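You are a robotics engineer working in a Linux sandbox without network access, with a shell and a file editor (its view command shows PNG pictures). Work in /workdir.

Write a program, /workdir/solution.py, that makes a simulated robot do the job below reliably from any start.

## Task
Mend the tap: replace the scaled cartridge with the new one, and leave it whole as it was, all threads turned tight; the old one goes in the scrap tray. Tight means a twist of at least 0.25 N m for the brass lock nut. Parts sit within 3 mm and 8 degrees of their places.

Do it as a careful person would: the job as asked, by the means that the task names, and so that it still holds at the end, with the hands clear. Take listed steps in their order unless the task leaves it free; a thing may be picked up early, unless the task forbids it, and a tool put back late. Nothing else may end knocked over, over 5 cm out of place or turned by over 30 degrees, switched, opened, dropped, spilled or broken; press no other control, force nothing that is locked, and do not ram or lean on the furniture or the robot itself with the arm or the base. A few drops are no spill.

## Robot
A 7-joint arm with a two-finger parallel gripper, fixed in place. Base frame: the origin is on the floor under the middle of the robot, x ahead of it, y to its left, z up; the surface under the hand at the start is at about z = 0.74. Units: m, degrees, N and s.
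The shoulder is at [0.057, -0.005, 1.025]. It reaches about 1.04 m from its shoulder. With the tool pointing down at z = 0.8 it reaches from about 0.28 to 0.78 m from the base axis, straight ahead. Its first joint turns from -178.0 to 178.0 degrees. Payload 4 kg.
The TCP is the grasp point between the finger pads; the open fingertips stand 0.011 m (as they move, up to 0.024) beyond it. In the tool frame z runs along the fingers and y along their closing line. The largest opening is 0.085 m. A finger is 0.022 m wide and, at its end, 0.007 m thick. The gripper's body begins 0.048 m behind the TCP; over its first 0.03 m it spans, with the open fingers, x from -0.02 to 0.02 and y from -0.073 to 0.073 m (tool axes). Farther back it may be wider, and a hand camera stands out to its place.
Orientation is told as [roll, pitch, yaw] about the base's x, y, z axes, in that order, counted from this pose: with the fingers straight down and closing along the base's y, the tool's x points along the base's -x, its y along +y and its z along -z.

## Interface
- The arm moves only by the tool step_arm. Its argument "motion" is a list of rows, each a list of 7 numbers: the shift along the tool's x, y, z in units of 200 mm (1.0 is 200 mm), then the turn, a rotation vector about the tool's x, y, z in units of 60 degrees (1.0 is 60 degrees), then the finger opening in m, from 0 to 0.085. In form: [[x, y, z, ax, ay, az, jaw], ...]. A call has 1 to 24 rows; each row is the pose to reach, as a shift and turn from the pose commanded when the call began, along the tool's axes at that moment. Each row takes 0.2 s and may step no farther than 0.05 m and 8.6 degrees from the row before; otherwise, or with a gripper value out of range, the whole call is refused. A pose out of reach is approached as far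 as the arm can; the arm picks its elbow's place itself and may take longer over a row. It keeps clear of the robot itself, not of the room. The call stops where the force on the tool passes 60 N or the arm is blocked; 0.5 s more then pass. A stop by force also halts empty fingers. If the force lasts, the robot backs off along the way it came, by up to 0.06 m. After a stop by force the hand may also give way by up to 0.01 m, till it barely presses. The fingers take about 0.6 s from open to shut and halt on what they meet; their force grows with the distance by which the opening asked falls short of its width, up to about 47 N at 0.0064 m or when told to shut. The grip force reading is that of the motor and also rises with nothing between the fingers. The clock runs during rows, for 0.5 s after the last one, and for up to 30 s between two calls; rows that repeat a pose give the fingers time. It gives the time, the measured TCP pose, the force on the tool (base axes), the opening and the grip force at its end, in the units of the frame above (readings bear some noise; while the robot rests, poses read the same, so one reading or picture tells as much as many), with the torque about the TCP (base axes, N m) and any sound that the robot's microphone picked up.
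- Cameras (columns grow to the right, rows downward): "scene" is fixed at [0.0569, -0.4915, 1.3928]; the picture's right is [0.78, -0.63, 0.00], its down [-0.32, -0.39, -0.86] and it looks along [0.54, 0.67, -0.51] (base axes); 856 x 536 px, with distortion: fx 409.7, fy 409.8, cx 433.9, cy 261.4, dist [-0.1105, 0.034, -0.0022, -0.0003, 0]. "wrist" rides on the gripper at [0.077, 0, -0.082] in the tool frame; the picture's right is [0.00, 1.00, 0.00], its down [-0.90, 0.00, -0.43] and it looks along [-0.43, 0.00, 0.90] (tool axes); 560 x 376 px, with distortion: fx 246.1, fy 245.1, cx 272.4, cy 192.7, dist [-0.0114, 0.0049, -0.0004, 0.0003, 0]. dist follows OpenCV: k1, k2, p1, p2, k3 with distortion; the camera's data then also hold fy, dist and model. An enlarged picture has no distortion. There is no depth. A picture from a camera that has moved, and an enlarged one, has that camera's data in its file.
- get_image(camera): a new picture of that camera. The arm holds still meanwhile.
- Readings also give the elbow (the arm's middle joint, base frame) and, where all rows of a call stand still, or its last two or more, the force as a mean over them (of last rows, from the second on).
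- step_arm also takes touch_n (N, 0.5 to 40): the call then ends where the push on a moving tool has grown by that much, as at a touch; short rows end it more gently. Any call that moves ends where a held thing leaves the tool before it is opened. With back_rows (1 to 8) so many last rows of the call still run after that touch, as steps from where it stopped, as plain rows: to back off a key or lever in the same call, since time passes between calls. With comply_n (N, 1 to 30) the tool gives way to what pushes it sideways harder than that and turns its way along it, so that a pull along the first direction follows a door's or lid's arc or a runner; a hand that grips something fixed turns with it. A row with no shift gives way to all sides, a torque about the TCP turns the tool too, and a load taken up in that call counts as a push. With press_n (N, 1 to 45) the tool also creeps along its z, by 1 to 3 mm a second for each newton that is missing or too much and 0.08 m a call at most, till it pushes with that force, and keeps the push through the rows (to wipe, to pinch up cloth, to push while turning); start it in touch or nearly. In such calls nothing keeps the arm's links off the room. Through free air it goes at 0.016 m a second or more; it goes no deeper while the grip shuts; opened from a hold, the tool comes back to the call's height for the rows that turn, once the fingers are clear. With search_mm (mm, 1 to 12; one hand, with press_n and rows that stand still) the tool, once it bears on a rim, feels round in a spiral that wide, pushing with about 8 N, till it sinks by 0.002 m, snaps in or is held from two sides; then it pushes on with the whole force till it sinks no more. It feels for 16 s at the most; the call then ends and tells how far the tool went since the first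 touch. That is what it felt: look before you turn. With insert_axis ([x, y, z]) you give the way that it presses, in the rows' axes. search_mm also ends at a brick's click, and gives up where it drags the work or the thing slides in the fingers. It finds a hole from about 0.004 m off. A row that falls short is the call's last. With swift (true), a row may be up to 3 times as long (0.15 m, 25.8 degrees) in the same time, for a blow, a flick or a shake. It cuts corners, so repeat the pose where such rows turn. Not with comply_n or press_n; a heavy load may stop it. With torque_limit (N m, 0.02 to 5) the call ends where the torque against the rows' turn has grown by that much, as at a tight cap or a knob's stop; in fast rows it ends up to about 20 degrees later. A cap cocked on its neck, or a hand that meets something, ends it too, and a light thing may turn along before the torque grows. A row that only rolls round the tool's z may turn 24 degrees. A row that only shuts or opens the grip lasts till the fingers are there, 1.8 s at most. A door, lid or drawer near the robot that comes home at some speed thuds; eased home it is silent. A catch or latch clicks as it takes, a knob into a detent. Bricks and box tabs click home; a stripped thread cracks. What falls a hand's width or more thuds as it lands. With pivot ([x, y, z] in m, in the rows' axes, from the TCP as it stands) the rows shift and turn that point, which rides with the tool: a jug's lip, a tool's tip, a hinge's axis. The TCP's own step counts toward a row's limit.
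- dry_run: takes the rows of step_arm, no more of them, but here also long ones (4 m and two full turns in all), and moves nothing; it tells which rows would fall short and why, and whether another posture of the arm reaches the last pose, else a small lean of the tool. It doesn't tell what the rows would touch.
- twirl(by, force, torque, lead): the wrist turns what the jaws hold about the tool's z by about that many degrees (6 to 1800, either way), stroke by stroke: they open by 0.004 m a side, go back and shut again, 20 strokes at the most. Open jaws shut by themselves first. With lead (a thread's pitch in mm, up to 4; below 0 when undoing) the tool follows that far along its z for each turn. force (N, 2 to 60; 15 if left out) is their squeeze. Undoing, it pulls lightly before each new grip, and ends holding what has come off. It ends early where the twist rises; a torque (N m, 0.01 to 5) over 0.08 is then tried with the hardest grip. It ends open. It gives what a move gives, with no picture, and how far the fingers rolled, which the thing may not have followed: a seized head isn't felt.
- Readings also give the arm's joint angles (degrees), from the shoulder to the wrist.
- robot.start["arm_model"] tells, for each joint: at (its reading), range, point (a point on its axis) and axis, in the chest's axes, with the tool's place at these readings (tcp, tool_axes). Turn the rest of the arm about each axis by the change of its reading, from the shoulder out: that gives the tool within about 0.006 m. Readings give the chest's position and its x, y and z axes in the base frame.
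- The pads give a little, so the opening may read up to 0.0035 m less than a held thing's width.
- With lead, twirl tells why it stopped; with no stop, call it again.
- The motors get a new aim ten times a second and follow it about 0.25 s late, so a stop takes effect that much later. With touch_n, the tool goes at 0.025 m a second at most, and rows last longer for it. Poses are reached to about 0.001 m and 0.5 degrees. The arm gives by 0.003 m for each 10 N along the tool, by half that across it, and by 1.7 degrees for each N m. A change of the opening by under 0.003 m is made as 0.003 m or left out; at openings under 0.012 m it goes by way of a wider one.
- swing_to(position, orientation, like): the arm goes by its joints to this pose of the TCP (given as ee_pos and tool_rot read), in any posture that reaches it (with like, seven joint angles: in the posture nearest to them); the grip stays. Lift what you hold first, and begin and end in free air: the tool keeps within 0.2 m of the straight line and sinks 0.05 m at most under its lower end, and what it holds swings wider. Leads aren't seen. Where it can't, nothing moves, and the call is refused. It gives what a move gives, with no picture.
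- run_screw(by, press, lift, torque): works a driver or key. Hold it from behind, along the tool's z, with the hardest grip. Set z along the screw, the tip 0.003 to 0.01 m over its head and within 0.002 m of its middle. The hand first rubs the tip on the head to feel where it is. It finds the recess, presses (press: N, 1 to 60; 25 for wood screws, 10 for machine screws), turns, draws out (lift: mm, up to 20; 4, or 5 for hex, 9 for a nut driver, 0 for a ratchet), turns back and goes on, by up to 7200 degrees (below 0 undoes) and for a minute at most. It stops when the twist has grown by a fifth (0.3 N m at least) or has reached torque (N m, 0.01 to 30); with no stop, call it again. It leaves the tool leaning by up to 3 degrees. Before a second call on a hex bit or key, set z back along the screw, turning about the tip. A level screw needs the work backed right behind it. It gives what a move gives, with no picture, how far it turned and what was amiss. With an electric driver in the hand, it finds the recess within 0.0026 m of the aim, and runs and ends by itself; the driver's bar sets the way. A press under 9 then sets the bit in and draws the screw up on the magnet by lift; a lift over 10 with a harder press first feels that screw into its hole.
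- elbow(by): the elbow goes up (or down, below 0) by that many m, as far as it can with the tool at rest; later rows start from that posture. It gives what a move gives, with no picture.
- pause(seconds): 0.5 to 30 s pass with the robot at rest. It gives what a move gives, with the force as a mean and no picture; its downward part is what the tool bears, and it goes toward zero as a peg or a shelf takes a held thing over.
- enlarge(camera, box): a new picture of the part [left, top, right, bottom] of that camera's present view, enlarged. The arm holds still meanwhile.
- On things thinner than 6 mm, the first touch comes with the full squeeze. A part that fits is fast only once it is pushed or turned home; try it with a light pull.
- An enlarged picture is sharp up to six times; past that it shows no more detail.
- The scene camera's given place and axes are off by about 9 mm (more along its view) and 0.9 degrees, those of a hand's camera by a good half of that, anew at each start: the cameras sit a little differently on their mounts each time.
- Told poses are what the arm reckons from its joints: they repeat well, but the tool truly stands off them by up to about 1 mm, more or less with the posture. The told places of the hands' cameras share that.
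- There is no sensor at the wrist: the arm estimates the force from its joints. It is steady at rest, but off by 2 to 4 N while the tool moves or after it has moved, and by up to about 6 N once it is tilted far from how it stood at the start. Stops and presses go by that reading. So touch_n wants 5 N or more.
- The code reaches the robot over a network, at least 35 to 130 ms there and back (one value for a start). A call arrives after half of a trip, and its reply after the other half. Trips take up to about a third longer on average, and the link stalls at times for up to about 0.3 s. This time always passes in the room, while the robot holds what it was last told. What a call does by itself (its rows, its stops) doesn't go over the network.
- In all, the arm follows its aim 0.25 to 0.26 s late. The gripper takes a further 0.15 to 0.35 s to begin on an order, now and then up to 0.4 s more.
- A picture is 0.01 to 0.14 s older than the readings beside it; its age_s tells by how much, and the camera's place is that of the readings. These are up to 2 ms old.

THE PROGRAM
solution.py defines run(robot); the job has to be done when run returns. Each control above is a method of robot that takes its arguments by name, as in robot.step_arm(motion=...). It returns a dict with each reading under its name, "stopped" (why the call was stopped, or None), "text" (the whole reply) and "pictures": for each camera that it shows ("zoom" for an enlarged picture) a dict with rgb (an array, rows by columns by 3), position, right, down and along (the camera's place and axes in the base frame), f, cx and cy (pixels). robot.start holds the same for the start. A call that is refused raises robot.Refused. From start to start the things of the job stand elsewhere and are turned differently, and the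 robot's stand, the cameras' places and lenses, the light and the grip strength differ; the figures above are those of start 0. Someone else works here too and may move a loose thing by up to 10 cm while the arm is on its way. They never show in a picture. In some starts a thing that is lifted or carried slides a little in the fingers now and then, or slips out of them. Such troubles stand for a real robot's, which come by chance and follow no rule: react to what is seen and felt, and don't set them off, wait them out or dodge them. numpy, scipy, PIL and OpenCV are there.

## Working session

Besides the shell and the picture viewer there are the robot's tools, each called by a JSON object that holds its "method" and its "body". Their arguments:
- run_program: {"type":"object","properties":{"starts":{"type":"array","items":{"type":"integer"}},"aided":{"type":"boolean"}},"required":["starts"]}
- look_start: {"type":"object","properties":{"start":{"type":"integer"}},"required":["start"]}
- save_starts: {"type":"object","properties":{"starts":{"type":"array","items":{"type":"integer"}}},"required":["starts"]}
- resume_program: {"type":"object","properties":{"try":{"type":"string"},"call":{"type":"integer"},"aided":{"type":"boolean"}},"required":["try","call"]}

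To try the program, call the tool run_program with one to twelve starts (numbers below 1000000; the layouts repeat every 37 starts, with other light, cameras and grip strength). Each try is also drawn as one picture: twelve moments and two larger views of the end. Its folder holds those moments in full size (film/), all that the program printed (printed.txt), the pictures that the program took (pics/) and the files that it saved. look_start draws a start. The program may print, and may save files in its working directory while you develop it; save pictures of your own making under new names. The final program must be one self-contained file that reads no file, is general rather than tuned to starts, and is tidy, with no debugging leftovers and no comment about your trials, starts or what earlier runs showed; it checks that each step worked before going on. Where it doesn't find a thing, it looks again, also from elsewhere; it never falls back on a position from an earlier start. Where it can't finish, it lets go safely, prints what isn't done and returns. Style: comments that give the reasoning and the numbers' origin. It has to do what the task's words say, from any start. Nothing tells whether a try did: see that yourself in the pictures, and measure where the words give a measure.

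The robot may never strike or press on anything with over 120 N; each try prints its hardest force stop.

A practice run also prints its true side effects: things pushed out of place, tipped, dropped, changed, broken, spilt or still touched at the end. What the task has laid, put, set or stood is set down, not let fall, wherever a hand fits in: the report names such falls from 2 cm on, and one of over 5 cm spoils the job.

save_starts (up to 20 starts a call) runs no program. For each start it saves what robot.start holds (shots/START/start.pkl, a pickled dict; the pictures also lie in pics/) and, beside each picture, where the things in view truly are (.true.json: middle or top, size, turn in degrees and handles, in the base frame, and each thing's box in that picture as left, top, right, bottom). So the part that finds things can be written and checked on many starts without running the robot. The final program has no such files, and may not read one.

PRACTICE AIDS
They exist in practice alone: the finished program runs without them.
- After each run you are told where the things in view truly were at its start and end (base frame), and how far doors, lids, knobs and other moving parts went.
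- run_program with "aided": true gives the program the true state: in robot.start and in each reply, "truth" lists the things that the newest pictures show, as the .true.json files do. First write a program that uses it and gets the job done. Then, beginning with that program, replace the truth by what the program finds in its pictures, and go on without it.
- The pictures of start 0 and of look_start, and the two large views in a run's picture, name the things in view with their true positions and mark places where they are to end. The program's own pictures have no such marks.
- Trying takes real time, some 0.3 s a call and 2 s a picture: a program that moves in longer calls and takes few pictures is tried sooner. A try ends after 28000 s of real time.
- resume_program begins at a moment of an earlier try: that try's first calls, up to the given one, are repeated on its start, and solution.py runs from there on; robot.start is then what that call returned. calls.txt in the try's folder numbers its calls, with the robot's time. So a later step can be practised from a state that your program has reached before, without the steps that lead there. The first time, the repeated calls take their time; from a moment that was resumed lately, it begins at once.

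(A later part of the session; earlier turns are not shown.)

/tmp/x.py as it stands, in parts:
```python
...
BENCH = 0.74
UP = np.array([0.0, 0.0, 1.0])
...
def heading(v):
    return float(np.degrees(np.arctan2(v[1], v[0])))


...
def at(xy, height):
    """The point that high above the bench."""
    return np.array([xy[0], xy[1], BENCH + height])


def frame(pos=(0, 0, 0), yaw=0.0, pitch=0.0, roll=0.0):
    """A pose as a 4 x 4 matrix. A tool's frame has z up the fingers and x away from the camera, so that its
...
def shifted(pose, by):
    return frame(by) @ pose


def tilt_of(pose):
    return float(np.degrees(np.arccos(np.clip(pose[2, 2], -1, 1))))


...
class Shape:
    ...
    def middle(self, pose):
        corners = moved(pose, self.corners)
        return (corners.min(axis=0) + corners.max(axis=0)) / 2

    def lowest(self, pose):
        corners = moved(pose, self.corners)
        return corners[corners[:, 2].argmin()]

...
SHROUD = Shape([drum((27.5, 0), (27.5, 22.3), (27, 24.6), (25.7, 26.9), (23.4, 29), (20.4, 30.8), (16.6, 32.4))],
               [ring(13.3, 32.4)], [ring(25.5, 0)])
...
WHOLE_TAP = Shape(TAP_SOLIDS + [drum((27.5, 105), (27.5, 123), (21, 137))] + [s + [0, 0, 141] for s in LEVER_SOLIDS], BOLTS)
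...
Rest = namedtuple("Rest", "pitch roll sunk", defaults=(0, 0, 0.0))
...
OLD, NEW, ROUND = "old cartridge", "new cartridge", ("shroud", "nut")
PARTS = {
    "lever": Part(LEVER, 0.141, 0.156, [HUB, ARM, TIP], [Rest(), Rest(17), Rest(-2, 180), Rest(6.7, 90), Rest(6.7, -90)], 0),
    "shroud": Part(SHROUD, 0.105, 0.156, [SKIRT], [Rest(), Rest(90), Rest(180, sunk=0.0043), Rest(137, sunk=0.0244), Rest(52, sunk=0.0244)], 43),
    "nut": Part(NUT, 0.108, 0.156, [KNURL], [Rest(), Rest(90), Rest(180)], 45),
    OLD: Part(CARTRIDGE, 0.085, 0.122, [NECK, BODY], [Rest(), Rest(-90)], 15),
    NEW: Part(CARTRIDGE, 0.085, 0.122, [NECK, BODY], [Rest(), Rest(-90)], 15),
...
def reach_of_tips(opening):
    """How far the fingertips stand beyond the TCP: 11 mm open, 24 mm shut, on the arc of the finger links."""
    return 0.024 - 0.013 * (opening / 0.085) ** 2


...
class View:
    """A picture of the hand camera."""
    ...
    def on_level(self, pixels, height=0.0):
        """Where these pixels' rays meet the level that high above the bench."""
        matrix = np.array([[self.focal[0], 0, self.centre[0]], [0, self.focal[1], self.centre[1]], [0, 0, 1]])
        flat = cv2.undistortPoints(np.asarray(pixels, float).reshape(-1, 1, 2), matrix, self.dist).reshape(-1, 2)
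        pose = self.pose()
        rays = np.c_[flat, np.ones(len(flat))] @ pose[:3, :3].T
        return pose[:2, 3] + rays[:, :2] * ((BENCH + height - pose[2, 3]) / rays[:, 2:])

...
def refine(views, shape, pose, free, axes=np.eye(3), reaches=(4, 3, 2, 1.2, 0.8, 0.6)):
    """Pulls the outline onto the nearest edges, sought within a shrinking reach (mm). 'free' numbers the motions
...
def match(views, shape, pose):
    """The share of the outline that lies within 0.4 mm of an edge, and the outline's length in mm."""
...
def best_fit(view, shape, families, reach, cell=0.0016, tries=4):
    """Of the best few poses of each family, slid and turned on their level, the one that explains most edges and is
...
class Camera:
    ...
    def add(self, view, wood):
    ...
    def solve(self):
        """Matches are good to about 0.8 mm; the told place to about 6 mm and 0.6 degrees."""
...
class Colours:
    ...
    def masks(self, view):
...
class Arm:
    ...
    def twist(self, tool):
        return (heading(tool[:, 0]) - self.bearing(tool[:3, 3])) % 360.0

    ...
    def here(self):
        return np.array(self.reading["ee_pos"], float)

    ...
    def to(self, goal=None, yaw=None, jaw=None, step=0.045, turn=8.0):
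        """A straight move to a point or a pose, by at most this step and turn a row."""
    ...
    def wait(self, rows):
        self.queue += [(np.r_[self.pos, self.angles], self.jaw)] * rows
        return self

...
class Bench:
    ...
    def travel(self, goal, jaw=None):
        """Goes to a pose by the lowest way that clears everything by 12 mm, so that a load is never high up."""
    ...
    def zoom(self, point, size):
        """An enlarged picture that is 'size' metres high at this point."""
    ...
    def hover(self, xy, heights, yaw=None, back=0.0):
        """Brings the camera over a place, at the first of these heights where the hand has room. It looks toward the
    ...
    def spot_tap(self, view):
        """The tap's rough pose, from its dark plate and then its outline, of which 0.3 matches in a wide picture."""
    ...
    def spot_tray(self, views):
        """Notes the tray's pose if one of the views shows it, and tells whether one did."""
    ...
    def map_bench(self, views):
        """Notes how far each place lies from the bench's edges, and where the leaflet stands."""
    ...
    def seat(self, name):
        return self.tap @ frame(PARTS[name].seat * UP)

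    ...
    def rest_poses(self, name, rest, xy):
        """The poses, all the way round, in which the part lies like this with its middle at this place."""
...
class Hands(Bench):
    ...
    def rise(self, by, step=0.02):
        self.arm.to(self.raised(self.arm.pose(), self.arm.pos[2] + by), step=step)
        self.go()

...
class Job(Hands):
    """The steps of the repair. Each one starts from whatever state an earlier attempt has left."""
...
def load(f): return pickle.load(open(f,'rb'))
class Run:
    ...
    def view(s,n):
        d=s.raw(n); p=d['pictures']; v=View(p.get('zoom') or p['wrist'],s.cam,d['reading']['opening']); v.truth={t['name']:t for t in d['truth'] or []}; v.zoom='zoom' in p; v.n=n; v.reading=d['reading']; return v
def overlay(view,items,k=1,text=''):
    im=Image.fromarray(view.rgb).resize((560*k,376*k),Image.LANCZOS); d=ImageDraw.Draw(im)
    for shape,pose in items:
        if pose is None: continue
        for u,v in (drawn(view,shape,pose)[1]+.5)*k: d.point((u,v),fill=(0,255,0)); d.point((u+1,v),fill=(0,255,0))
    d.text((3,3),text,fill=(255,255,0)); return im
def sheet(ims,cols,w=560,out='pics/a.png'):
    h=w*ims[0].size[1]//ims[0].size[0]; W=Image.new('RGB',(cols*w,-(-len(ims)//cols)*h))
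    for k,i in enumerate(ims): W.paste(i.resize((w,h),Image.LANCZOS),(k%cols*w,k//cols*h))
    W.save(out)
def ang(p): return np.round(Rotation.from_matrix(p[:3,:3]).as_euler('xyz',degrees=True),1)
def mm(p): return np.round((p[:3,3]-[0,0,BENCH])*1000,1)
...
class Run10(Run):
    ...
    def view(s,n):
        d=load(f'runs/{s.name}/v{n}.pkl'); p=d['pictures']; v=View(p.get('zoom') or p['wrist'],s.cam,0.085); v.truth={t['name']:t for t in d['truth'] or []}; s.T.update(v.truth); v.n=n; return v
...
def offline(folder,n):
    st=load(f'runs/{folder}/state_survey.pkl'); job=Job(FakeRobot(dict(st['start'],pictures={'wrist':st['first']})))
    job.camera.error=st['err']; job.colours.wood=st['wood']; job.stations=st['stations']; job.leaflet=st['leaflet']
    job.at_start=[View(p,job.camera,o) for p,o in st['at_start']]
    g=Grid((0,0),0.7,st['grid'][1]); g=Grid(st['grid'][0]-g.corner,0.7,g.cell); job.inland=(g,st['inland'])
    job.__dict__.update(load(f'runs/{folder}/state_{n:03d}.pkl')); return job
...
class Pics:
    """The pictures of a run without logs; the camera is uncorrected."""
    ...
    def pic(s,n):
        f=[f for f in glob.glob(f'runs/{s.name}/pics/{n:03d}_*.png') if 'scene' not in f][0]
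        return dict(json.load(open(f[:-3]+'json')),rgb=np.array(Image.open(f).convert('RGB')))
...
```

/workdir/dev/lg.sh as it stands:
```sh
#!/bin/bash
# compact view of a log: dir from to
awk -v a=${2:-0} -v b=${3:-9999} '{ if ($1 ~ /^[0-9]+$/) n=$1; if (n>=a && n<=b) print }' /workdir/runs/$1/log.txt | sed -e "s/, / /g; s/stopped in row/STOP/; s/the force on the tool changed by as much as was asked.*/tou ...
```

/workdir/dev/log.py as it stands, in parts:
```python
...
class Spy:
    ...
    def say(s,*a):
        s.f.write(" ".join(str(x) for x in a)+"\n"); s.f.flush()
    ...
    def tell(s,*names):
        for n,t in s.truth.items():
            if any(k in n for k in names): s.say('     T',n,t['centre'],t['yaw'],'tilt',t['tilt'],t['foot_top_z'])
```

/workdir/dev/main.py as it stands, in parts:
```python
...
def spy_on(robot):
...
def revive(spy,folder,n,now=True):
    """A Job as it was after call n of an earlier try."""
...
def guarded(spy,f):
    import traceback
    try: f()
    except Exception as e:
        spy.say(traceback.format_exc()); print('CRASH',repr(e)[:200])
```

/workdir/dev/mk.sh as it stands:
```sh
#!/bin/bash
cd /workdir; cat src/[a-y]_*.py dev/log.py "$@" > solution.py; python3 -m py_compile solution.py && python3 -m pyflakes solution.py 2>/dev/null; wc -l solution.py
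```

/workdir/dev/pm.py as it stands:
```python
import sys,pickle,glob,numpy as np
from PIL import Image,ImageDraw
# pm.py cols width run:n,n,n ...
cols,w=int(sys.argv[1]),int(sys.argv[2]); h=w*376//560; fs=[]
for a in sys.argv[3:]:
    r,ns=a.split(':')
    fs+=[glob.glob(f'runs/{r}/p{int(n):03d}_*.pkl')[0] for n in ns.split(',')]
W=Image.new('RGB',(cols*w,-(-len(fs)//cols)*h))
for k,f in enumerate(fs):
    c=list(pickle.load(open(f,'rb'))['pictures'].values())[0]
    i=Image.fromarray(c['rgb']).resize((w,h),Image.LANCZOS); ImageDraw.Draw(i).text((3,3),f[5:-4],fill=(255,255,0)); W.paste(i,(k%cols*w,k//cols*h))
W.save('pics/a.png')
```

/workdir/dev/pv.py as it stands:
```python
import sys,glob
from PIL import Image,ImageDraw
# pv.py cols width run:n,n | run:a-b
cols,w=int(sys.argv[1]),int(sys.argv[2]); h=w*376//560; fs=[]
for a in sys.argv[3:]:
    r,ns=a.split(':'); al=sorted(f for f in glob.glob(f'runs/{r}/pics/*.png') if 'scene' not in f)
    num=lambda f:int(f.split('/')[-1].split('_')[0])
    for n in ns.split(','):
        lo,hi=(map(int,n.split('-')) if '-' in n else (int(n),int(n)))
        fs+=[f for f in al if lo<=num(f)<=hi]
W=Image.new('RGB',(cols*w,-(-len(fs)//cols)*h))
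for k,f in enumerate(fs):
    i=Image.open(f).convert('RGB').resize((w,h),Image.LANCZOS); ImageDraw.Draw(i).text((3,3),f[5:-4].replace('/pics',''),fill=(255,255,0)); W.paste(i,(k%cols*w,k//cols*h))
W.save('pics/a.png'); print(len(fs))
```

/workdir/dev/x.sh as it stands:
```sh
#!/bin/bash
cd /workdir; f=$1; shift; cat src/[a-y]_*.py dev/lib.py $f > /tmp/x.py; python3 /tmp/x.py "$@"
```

View /workdir/pics/a.png

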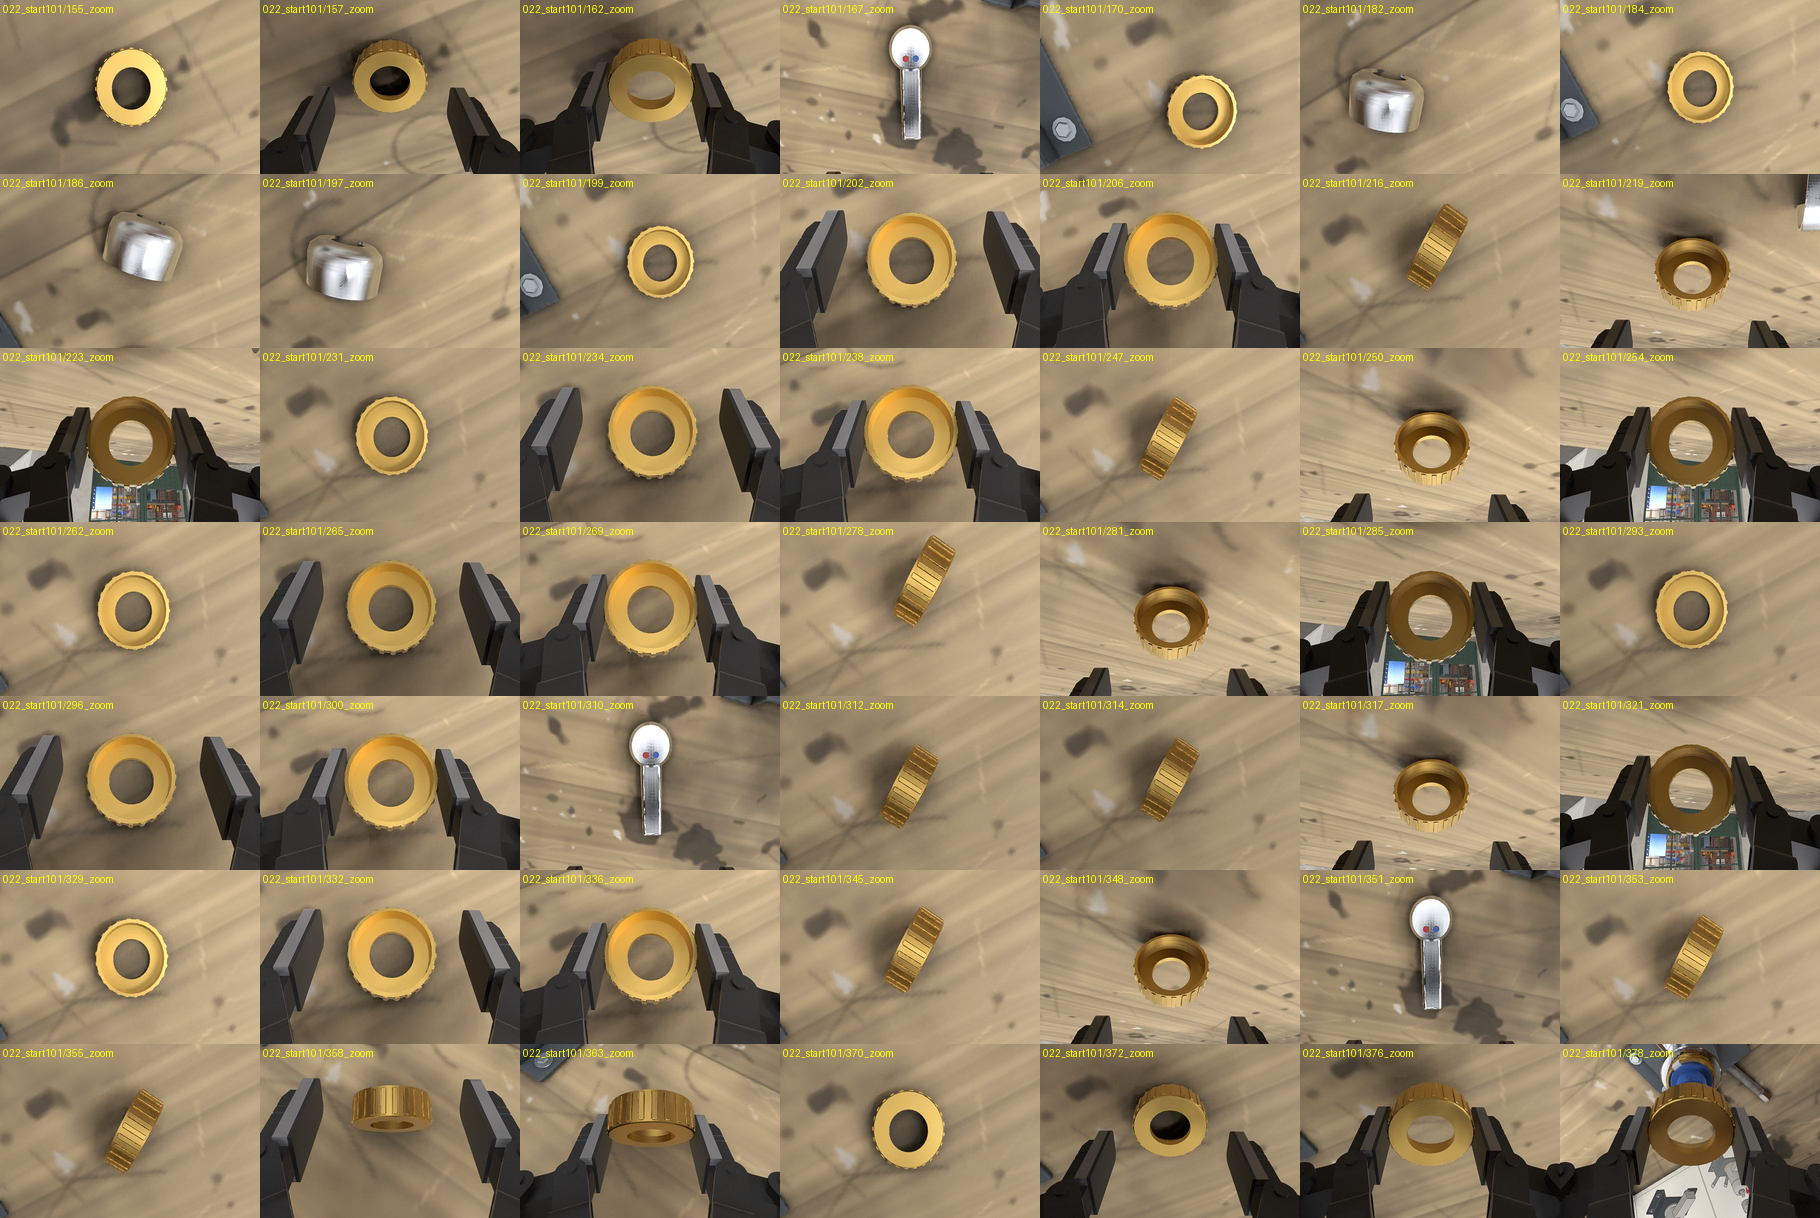

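```bash
cd /workdir && python3 dev/pv.py 6 300 022_start101:404-522; python3 - <<'EOF'
import json,glob,numpy as np
for n in (58,82,132,182,186,197,413,420,432,435,445,448):
    f=glob.glob(f'/workdir/runs/022_start101/pics/{n:03d}_*.json')[0]; print(n,json.load(open(f))['position'],[l for l in open('/workdir/runs/022_start101/calls.txt') if l.startswith(f'{n} ')])
EOF
```

```text
48
58 [0.5585, -0.1877, 0.9598] ['58 102.4 s step_arm\n']
82 [0.5679, -0.1988, 0.9594] ['82 166.9 s step_arm\n']
132 [0.6224, -0.3237, 0.9604] ['132 250.9 s enlarge\n']
182 [0.6272, -0.2971, 0.9604] ['182 323.6 s enlarge\n']
186 [0.6311, -0.2515, 0.9605] ['186 329.4 s step_arm\n']
197 [0.63, -0.3008, 0.9602] ['197 343.4 s dry_run\n']
413 [0.6255, -0.3315, 0.9598] ['413 690.1 s step_arm\n']
420 [0.4955, 0.0952, 0.9598] ['420 700.8 s step_arm\n']
432 [0.6236, -0.3319, 0.9605] ['432 722.9 s step_arm\n']
435 [0.4949, 0.0956, 0.961] ['435 724.9 s get_image\n']
445 [0.623, -0.332, 0.9596] ['445 743.8 s step_arm\n']
448 [0.4935, 0.095, 0.9588] ['448 745.8 s get_image\n']
```

View /workdir/pics/a.png

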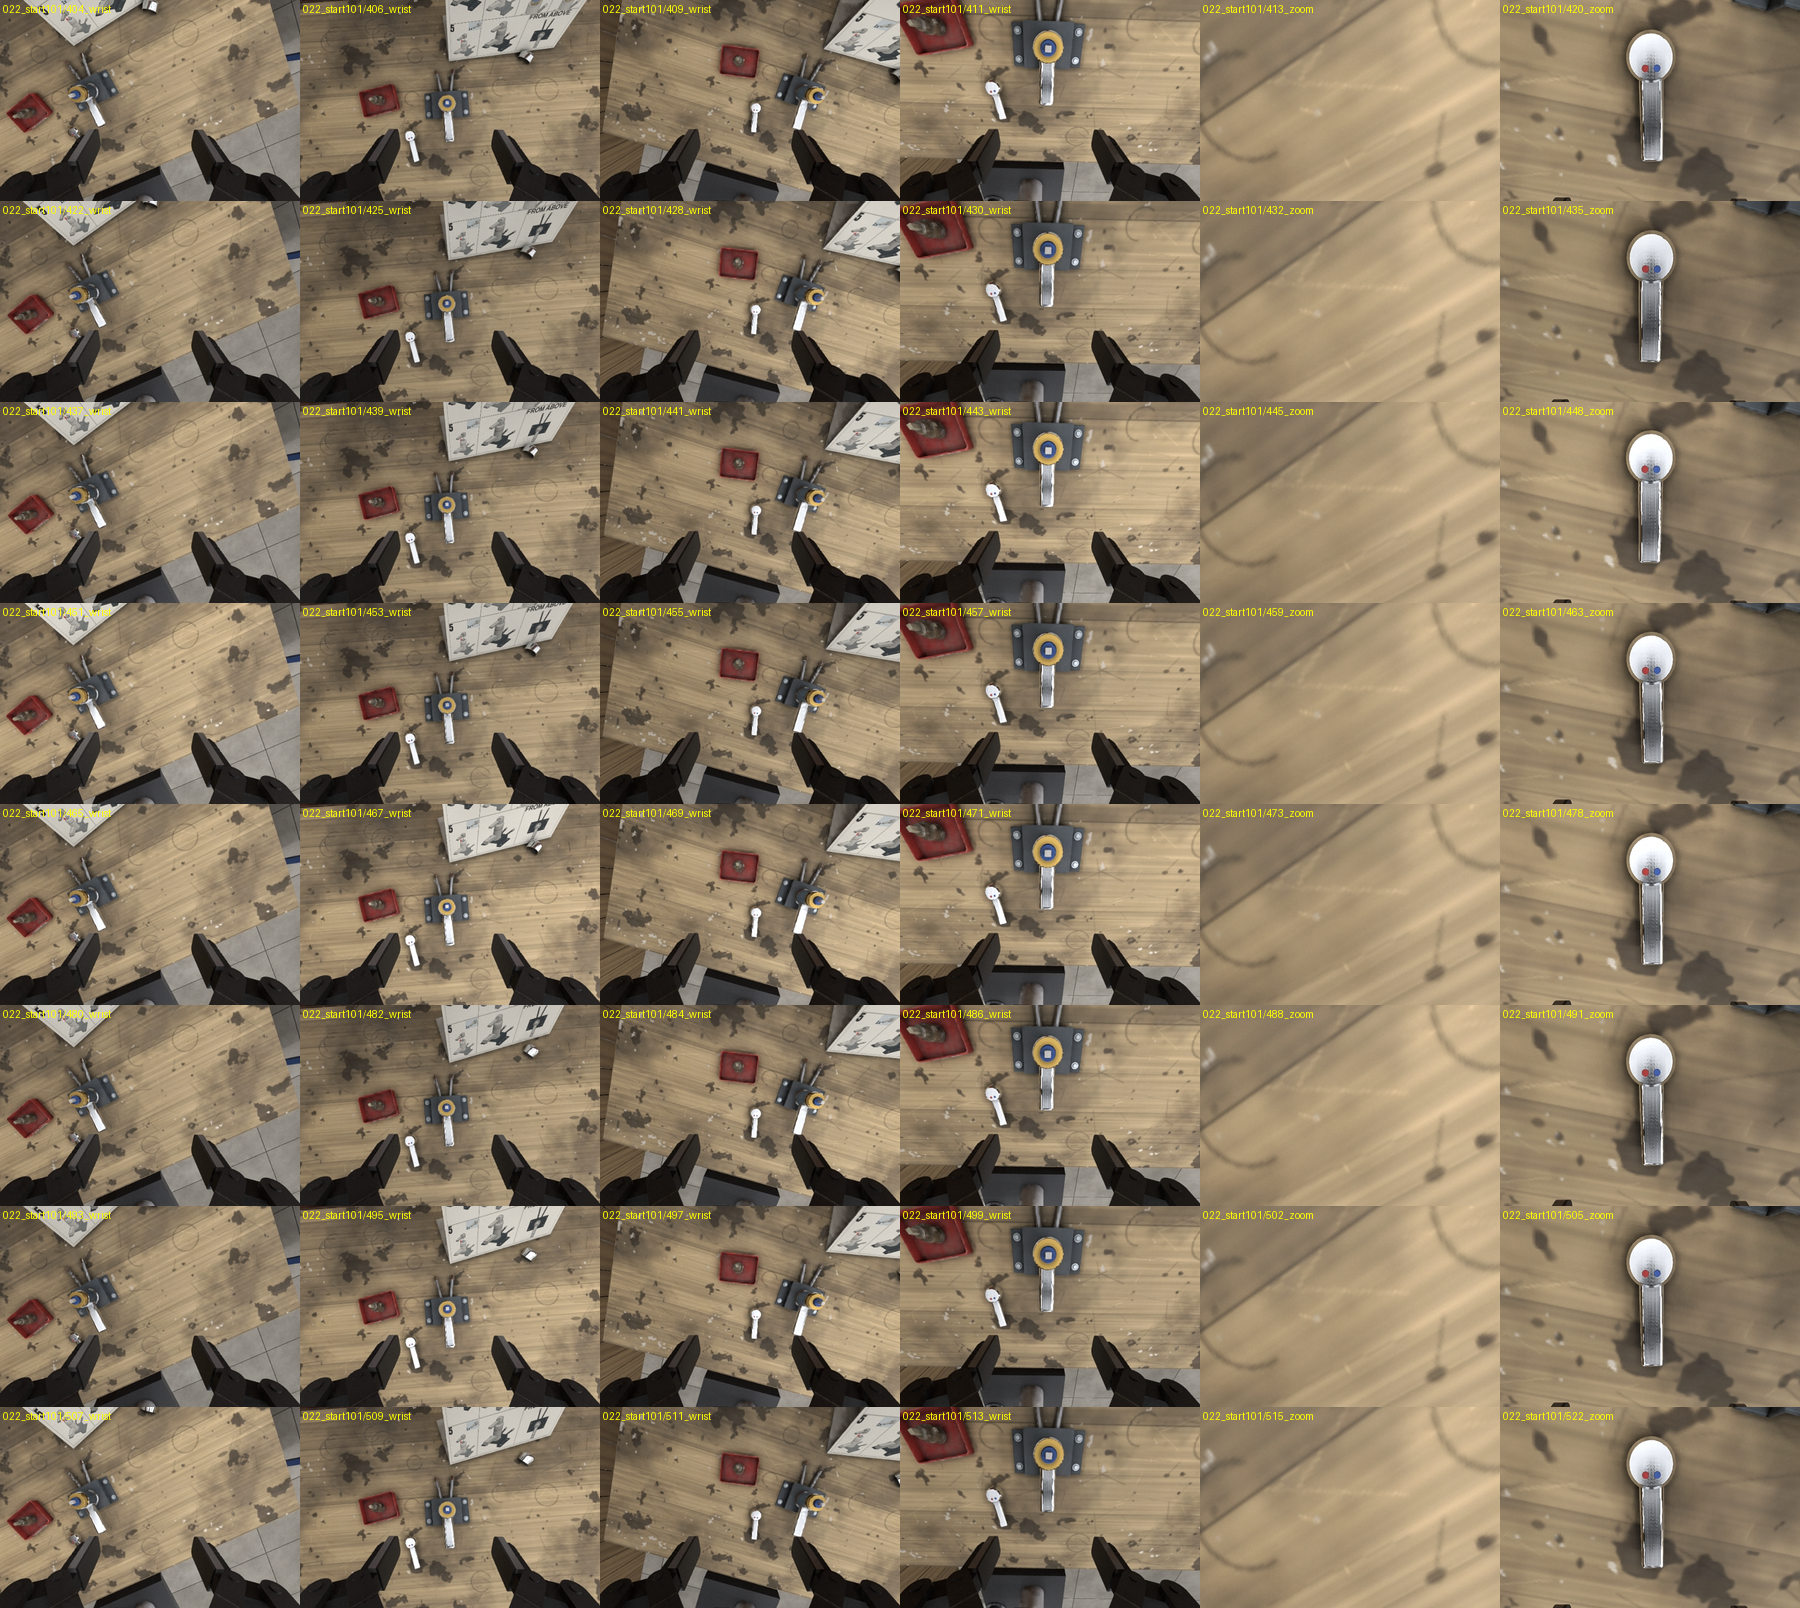

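```bash
cd /workdir && cat > /tmp/t3.py <<'EOF'
J=offline('020_start57',84); J.tap=J.tray=None
P=Pics('022_start101'); ims=[]
for n in (58,82,182,186,197):
    v=P.view(n); xy=v.on_level([[280,188]],0.02)[0]
    fits=[best_fit(v,SHROUD,[J.rest_poses('shroud',r,xy)],0.04) for r in PARTS['shroud'].rests]
    p,s,l=max(fits,key=lambda f:f[1]**2*f[2]); q=refine([v],SHROUD,p,[0,1,2,3,4,5])
    print(n,mm(p),ang(p),[tuple(np.round(f[1:],2).tolist()) for f in fits],'free',mm(q),round(tilt_of(q)),np.round(match([v],SHROUD,q),2)); ims.append(overlay(v,[(SHROUD,p)],2).crop((200,80,920,680)).resize((560,467)))
sheet(ims,3)
EOF
dev/x.sh /tmp/t3.py
```

```text
58 [ 544.6 -183.    27.5] [37.5 90.   0. ] [(0.16, 296.54), (0.35, 181.33), (0.15, 388.73), (0.21, 382.62), (0.23, 270.97)] free [ 544.7 -187.6    1.8] 80 [  0.62 196.59]
82 [ 553.5 -196.6   27.5] [44.4 90.   0. ] [(0.14, 299.56), (0.33, 181.75), (0.16, 398.35), (0.22, 387.38), (0.21, 283.71)] free [ 556.9 -197.9    2.3] 80 [  0.63 197.52]
182 [ 640.6 -274.2   27.5] [-144.5   90.     0. ] [(0.16, 295.61), (0.29, 366.32), (0.19, 429.3), (0.25, 346.18), (0.29, 250.39)] free [ 640.4 -273.5   24.7] 89 [  0.31 342.85]
186 [ 622.8 -253.3   -2.7] [ -0.   52.  -38.7] [(0.16, 300.54), (0.33, 182.42), (0.15, 395.04), (0.23, 374.72), (0.27, 277.87)] free [ 622.5 -252.8   -2.6] 58 [  0.34 258.71]
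197 [ 627.  -257.2   27.5] [38.7 90.   0. ] [(0.18, 295.63), (0.38, 183.0), (0.17, 430.69), (0.23, 353.31), (0.27, 256.27)] free [ 628.  -256.7    1.9] 79 [  0.68 198.55]<sys>:0: UserWarning: Gimbal lock detected. Setting third angle to zero since it is not possible to uniquely determine all angles.
```

View /workdir/pics/a.png

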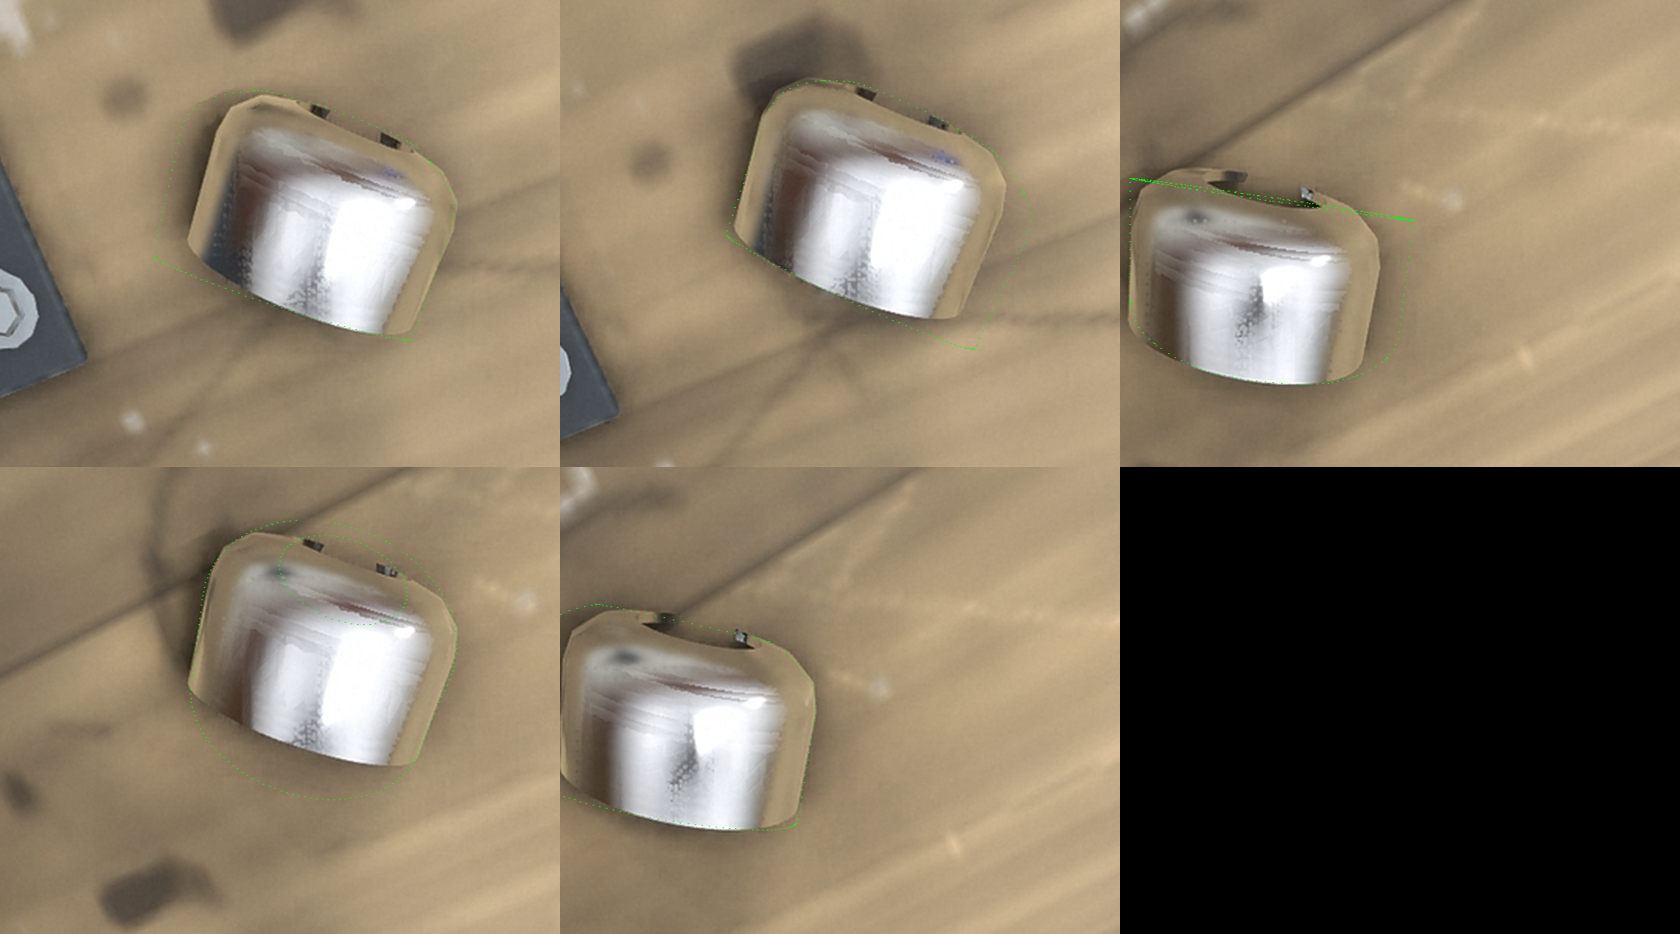

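```bash
cd /workdir && sed -n 28,50p runs/022_start101/calls.txt | tr '\n' ';'; echo; grep -h "T .*shroud" runs/0{19,20,21}*/log.txt | awk '$0 !~ /tilt 0 /' | sort | uniq -c | sort -rn | head -20; python3 - <<'EOF'
import pickle,glob
f=sorted(glob.glob('/workdir/runs/020_start4/p0*examine*'))[0]; print(pickle.load(open(f,'rb'))['truth'])
EOF
```

```text
28 51.3 s step_arm;29 51.4 s enlarge;30 54.8 s step_arm;31 55.8 s step_arm;32 57.0 s step_arm;33 59.6 s step_arm;34 59.7 s enlarge;35 62.7 s step_arm;36 62.9 s enlarge;37 67.1 s step_arm;38 67.2 s get_image;39 69.1 s step_arm;40 69.2 s get_image;41 71.0 s step_arm;42 71.1 s get_image;43 73.2 s step_arm;44 73.3 s get_image;45 78.5 s step_arm;46 78.7 s enlarge;47 82.4 s step_arm;48 85.0 s step_arm;49 86.9 s step_arm;50 89.4 s step_arm;
      2 >>> RESULT shroud True 12 calls
      2 >>> RESULT shroud False 46 calls
      2      T chrome dome shroud [0.035, -0.379, 0.768] 174.0 tilt 90 [0.732, 0.803]
      1 >>> RESULT shroud False 39 calls
      1 >>> RESULT shroud False 38 calls
      1 >>> RESULT shroud False 32 calls
      1 >>> RESULT shroud False 30 calls
      1 >>> RESULT shroud False 23 calls
      1 >>> RESULT shroud False 135 calls
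      1 >>> RESULT shroud False 133 calls
      1 >>> RESULT shroud False 132 calls
      1      T chrome dome shroud [0.832, -0.071, 0.746] -81.0 tilt 131 [0.711, 0.78]
      1      T chrome dome shroud [0.743, -0.133, 0.741] -78.0 tilt 137 [0.706, 0.775]
      1      T chrome dome shroud [0.627, -0.113, 0.807] -99.0 tilt 107 [0.773, 0.842]
      1      T chrome dome shroud [0.614, -0.304, 0.747] -108.0 tilt 56 [0.707, 0.786]
      1      T chrome dome shroud [0.585, -0.106, 0.786] -96.0 tilt 180 [0.77, 0.803]
      1      T chrome dome shroud [0.584, -0.073, 0.747] 28.0 tilt 52 [0.708, 0.786]
      1      T chrome dome shroud [0.582, -0.262, 0.747] -89.0 tilt 56 [0.707, 0.786]
      1      T chrome dome shroud [0.581, -0.174, 0.787] -12.0 tilt 179 [0.771, 0.804]
      1      T chrome dome shroud [0.581, -0.173, 0.756] -11.0 tilt 180 [0.74, 0.772]
[{'name': 'new cartridge', 'centre': [0.045, -0.679, 0.775], 'size': [0.035, 0.038, 0.071], 'yaw': -105.0, 'tilt': 0, 'foot_top_z': [0.74, 0.811]}, {'name': 'chrome dome shroud', 'centre': [0.15, -0.55, 0.861], 'size': [0.055, 0.055, 0.032], 'yaw': 180.0, 'tilt': 0, 'foot_top_z': [0.845, 0.878]}, {'name': 'chrome mixer lever', 'centre': [-0.044, -0.52, 0.756], 'size': [0.042, 0.117, 0.031], 'yaw': 169.0, 'tilt': 0, 'foot_top_z': [0.74, 0.771]}, {'name': 'scrap tray', 'top': [0.36, -0.493, 0.744], 'size': [0.124, 0.094], 'yaw': 143.0}, {'name': 'mixer tap leaflet', 'centre': [0.018, -0.841, 0.873], 'size': [0.42, 0.193, 0.265], 'yaw': -179.0, 'tilt': 0, 'foot_top_z': [0.74, 1.005]}, {'name': 'scrap tray', 'centre': [0.36, -0.493, 0.755], 'size': [0.13, 0.1, 0.03], 'yaw': 143.0, 'tilt': 0, 'foot_top_z': [0.74, 0.77]}]
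```

{"method": "save_starts", "body": {"starts": [101]}}

```text
shots/101: start.pkl, pics/000_scene.true.json, pics/000_wrist.true.json
```

```bash
cd /workdir && cat > /tmp/t4.py <<'EOF'
# rebuild the survey state of a run without logs from its pictures
name='022_start101'; st=load('shots/101/start.pkl'); P=Pics(name)
class R(FakeRobot): pass
J=Job(R(st)); vs=[View(P.pic(n),J.camera,0.085) for n in (0,2,5,7,9,12)]
J.tap=J.spot_tap(vs[1]); J.tap=J.spot_tap(vs[0]) if J.tap is None else J.tap
for v in vs: J.camera.add(v,J.colours.masks(v)['wood'])
J.camera.solve()
J.tap,s,_=best_fit(View(P.pic(13),J.camera,0.085),WHOLE_TAP,[[J.tap@frame(yaw=t) for t in (-3,0,3)]],0.03); print(mm(J.tap),ang(J.tap),s)
J.map_bench(vs); J.spot_tray(vs[2:]); J.at_start=vs[2:]; J.stations=[v.tool for v in vs[2:]]
pickle.dump(dict(err=J.camera.error,in_tool=J.camera.in_tool,wood=J.colours.wood,at_start=[(v.picture,v.opening) for v in J.at_start],stations=J.stations,grid=(J.inland[0].corner,J.inland[0].cell),inland=J.inland[1],leaflet=J.leaflet,first=J.latest.picture,shoulder=J.arm.shoulder,start={k:v for k,v in st.items() if k not in('pictures','truth')}),open(f'runs/{name}/state_survey.pkl','wb'))
J.places={n:J.seat(n) for n in ('nut',OLD)}; J.places[NEW]=frame(at((0.622,-0.325),0)); J.places['lever']=frame(at((0.493,0.094),0),193)
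pickle.dump({k:getattr(J,k) for k in('tap','tray','places')},open(f'runs/{name}/state_046.pkl','wb'))
for n in (58,82,182,186,197):
    v=View(P.pic(n),J.camera,0.085); xy=v.on_level([[280,188]],0.01)[0]
    p,s,l=best_fit(v,SHROUD,[J.rest_poses('shroud',Rest(t,0,0.0245),xy) for t in (50,65,80,95,110,125,140)],0.04); q=refine([v],SHROUD,p,[0,1,2,3,4,5])
    print(n,round(tilt_of(p)),round(s,2),mm(q),round(tilt_of(q)),np.round(match([v],SHROUD,q),2),(SHROUD.lowest(q)[2]-BENCH).round(4))
EOF
dev/x.sh /tmp/t4.py
cat > dev/e_sunk.py <<'EOF'
def run(robot):
    spy=spy_on(robot); job=revive(spy,'022_start101',46); guarded(spy,lambda: test(job,spy))
def see(job,spy,xy):
    job.hover(xy,(0.22,0.26)); v=job.zoom(at(xy,0.01),0.14); spy.tell('shroud')
    p,s,l=best_fit(v,SHROUD,[job.rest_poses('shroud',Rest(t,0,0.0245),xy) for t in (50,80,110,140)]+[job.rest_poses('shroud',r,xy) for r in PARTS['shroud'].rests[:3]],0.04)
    return p
def test(job,spy):
    arm=job.arm; xy=np.array([0.56,-0.19])
    for how in ('along','across','along','across'):
        p=see(job,spy,xy); xy=SHROUD.middle(p)[:2]
        if SHROUD.lowest(p)[2]>BENCH-0.01: print('free now'); return
        ax=heading(p[:2,2]); w=0.036 if how=='along' else 0.055
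        yaws=[ax+90,ax-90] if how=='along' else [ax,ax+180]
        tool=min((frame(at(xy,0.0015+reach_of_tips(w)),y) for y in yaws),key=lambda t:abs(arm.twist(t)-180))
        job.travel(shifted(tool,0.04*UP),w+0.025)
        v=job.zoom(at(xy,0.01),0.11); spy.tell('shroud'); p,s,l=best_fit(v,SHROUD,[[frame(p[:3,3],d)@frame(-p[:3,3])@p for d in (-8,0,8)]],0.02)
        tool[:2,3]=SHROUD.middle(p)[:2]; arm.to(shifted(tool,0.04*UP)).to(tool,step=0.01).wait(1); spy.say('#### ',how,arm.run(touch_n=9))
        arm.to(jaw=0.0).wait(2); arm.run(); job.zoom(at(xy,0.01),0.11); spy.tell('shroud')
        for k in range(10):
            arm.to(arm.pos+0.005*UP,step=0.003).wait(2); st=arm.run()
            if k%3==2 or st: job.zoom(arm.here()-0.02*UP,0.11); spy.tell('shroud')
            if arm.reading['opening']<0.01: break
        if arm.reading['opening']>0.02:
            arm.to(arm.pos-0.05*UP,step=0.005); arm.run(touch_n=6); job.zoom(arm.here()-0.02*UP,0.11); spy.tell('shroud')
        arm.to(jaw=w+0.02).wait(2); arm.run(); job.rise(0.05)
EOF
dev/mk.sh dev/main.py dev/e_sunk.py
```

```text
[598.7 -49.2   0. ] [   0.     0.  -179.9] 0.5883563610353552
58 80 0.52 [ 548.5 -188.8    6.1] 79 [  0.58 230.63] -0.0209
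82 80 0.49 [ 559.9 -198.6    8. ] 82 [  0.61 230.11] -0.0192
182 80 0.59 [ 624.1 -252.1    5.8] 79 [  0.64 233.9 ] -0.0211
186 80 0.51 [ 625.5 -253.5    6.4] 79 [  0.58 233.93] -0.0206
197 80 0.56 [ 631.3 -258.2    6. ] 79 [  0.62 237.44] -0.0209
1633 solution.py
```

{"method": "resume_program", "body": {"try": "022_start101", "call": 46, "aided": true}}

```text
start 101: the program ran to its end; ended at 111 s after 26 calls; force stops 0; side effects: none; picture: runs/024_start101/film.png
truly, at the start (base frame, m): new cartridge middle [0.622, -0.325, 0.775], turned 107.0 degrees; chrome dome shroud middle [0.6, -0.05, 0.861], turned -90.0 degrees; chrome mixer lever middle [0.563, -0.05, 0.897], turned -90.0 degrees; scrap tray top [0.632, 0.202, 0.744], turned -79.0 degrees
truly, at the end (base frame, m): brass lock nut middle [0.6, -0.05, 0.856], turned -90.0 degrees; chrome dome shroud middle [0.552, -0.192, 0.767], turned -41.0 degrees; chrome mixer lever middle [0.457, 0.085, 0.756], turned -77.0 degrees; mixer tap leaflet middle [0.854, -0.277, 0.873], turned -91.0 degrees
[26] free now
```

```bash
cd /workdir && dev/lg.sh 024_start101 0 99 170; python3 dev/pm.py 4 400 024_start101:$(ls runs/024_start101/p0*.pkl | sed 's/.*\/p0*//; s/_.*//' | grep . | tr '\n' ',' | sed 's/,$//')
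```

```text
1 hover t80.0 n3 [488.4 -162.2 138.9] [0.1 -0.3 159.3] F [0.37 1.34 0.05] Tz 0.14 op 85.1 0 q7 -20  
  T dome shroud [0.562 -0.2 0.749] 140.0 tilt 79 [0.719 0.779]
   fit SHROUD 0.47 [549.0 -188.4 2.6] [0 80.0 -40.7] 198
3 test t83.7 n7 [558.7 -195.9 63.0] [-0.3 -0.1 -130.5] F [0.04 0.4 -0.15] Tz 0.03 op 61.1 0 q7 38  
  T dome shroud [0.564 -0.202 0.749] 140.0 tilt 79 [0.719 0.779]
   fit SHROUD 0.51 [550.8 -191.3 2.6] [0 80.0 -39.9] 145
5 test t86.5 n7 [560.3 -198.8 23.2] [-0.3 -0.1 -130.6] F [-0.2 0.5 0.2] Tz 0.11 op 61.1 0 q7 36 {'touch_n': 9} 
####  along None
6 test t88.3 n3 [561.2 -199.1 25.0] [-0.1 -0.1 -130.6] F [0.06 -0.41 2.74] Tz 0.08 op 30.7 19 q7 36  
  T dome shroud [0.556 -0.195 0.768] -41.0 tilt 96 [0.739 0.797]
8 test t89.8 n4 [560.1 -198.5 28.1] [-0.3 -0.1 -130.6] F [-0.02 -0.21 -0.5] Tz 0.07 op 30.7 20 q7 37  
9 test t91.2 n4 [560.3 -198.6 32.8] [-0.3 -0.1 -130.6] F [-0.94 -0.89 -1.75] Tz 0.05 op 30.7 19 q7 37  
10 test t92.6 n4 [560.4 -198.4 37.6] [-0.3 -0.1 -130.6] F [-0.72 0.18 -0.04] Tz 0.04 op 30.7 19 q7 37  
  T dome shroud [0.555 -0.194 0.78] -40.0 tilt 97 [0.751 0.81]
12 test t94.1 n4 [560.7 -198.4 43.3] [-0.3 -0.1 -130.6] F [0.13 0.46 -1.05] Tz 0.06 op 30.7 20 q7 37  
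13 test t95.5 n4 [560.6 -198.2 47.7] [-0.3 -0.1 -130.6] F [-0.02 0.74 -0.31] Tz 0.02 op 30.7 19 q7 38  
14 test t96.9 n4 [560.8 -198.3 53.6] [-0.3 -0.1 -130.6] F [-0.26 -0.24 -1.53] Tz -0.02 op 30.7 20 q7 38  
  T dome shroud [0.555 -0.194 0.796] -40.0 tilt 98 [0.767 0.825]
16 test t98.4 n4 [560.3 -198.2 57.8] [-0.3 -0.1 -130.6] F [-0.24 -1.33 -0.78] Tz 0.06 op 30.7 19 q7 37  
17 test t99.8 n4 [560.7 -198.6 63.0] [-0.3 -0.1 -130.6] F [-0.8 0.71 -1.38] Tz 0.08 op 30.7 20 q7 38  
18 test t101.2 n4 [560.4 -198.2 68.5] [-0.3 -0.1 -130.6] F [-0.36 -0.33 -0.78] Tz 0.11 op 30.7 19 q7 38  
  T dome shroud [0.555 -0.194 0.811] -40.0 tilt 98 [0.782 0.84]
20 test t102.7 n4 [560.8 -198.5 72.9] [-0.3 -0.1 -130.6] F [-0.46 -0.48 -0.88] Tz 0.06 op 30.7 19 q7 38  
21 test t105.8 n11 [560.7 -198.4 25.2] [-0.3 -0.1 -130.5] F [0.5 0.8 0.4] Tz 0.02 op 30.7 19 q7 36 {'touch_n': 6} ['STOP 11: touch
  T dome shroud [0.555 -0.194 0.768] -40.0 tilt 98 [0.739 0.797]
23 test t107.5 n3 [560.7 -198.4 25.2] [-0.3 -0.1 -130.5] F [0.56 0.77 -0.05] Tz 0.02 op 56.2 0 q7 36  
24 rise t108.7 n3 [560.1 -198.6 75.5] [-0.2 -0.1 -130.6] F [-1.0 -0.4 -0.7] Tz 0 op 56.2 0 q7 39  
25 hover t110.7 n7 [486.2 -167.5 138.8] [-0.3 0.3 158.3] F [0.04 -0.67 -0.82] Tz 0.06 op 85.1 0 q7 -2  
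  T dome shroud [0.552 -0.192 0.767] -41.0 tilt 90 [0.74 0.795]
   fit SHROUD 0.67 [538.7 -180.1 27.5] [40.8 90.0 0] 175
>>> free now
```

View /workdir/pics/a.png

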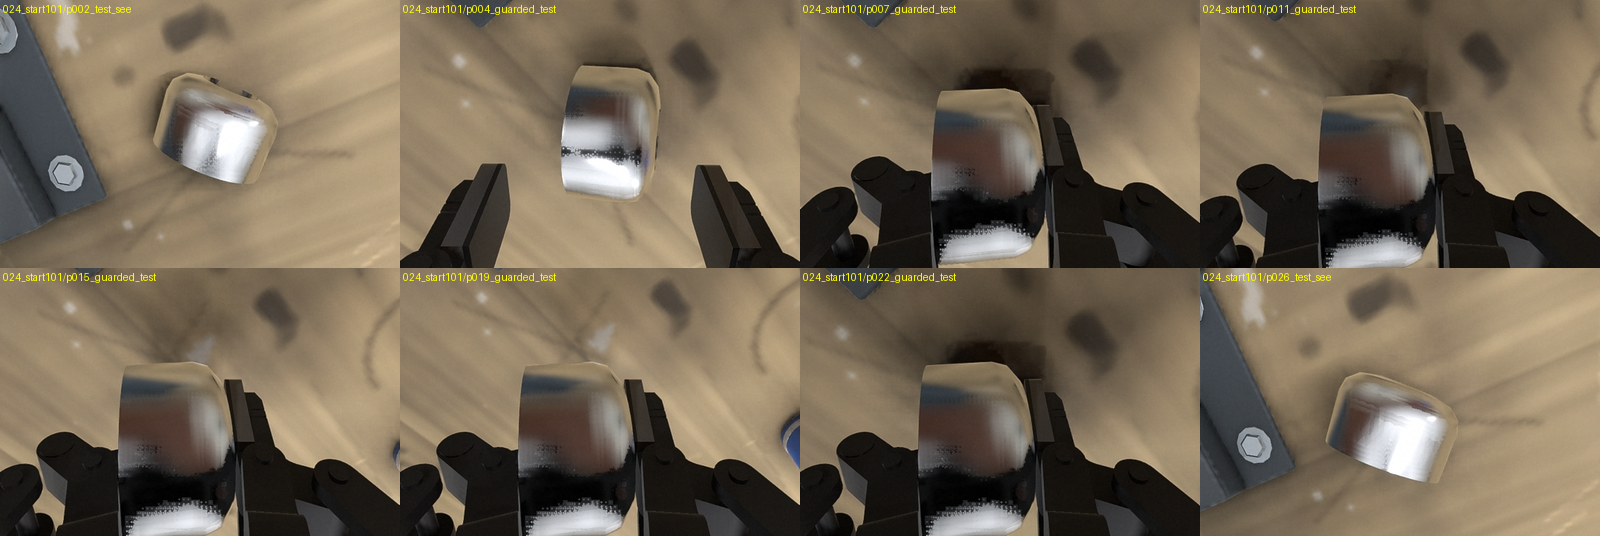

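```bash
cd /workdir && sed -i "s/for how in ('along','across','along','across')/for how in ('across','across','along')/" dev/e_sunk.py && dev/mk.sh dev/main.py dev/e_sunk.py
```

```text
1633 solution.py
```

{"method": "resume_program", "body": {"try": "022_start101", "call": 46, "aided": true}}

```text
start 101: the program ran to its end; ended at 110 s after 26 calls; force stops 0; side effects: none; picture: runs/025_start101/film.png
truly, at the start (base frame, m): new cartridge middle [0.622, -0.325, 0.775], turned 107.0 degrees; chrome dome shroud middle [0.6, -0.05, 0.861], turned -90.0 degrees; chrome mixer lever middle [0.563, -0.05, 0.897], turned -90.0 degrees; scrap tray top [0.632, 0.202, 0.744], turned -79.0 degrees
truly, at the end (base frame, m): brass lock nut middle [0.6, -0.05, 0.856], turned -90.0 degrees; chrome dome shroud middle [0.622, -0.231, 0.731], turned -35.0 degrees; chrome mixer lever middle [0.457, 0.085, 0.756], turned -77.0 degrees; mixer tap leaflet middle [0.854, -0.277, 0.873], turned -91.0 degrees
[26] free now
```

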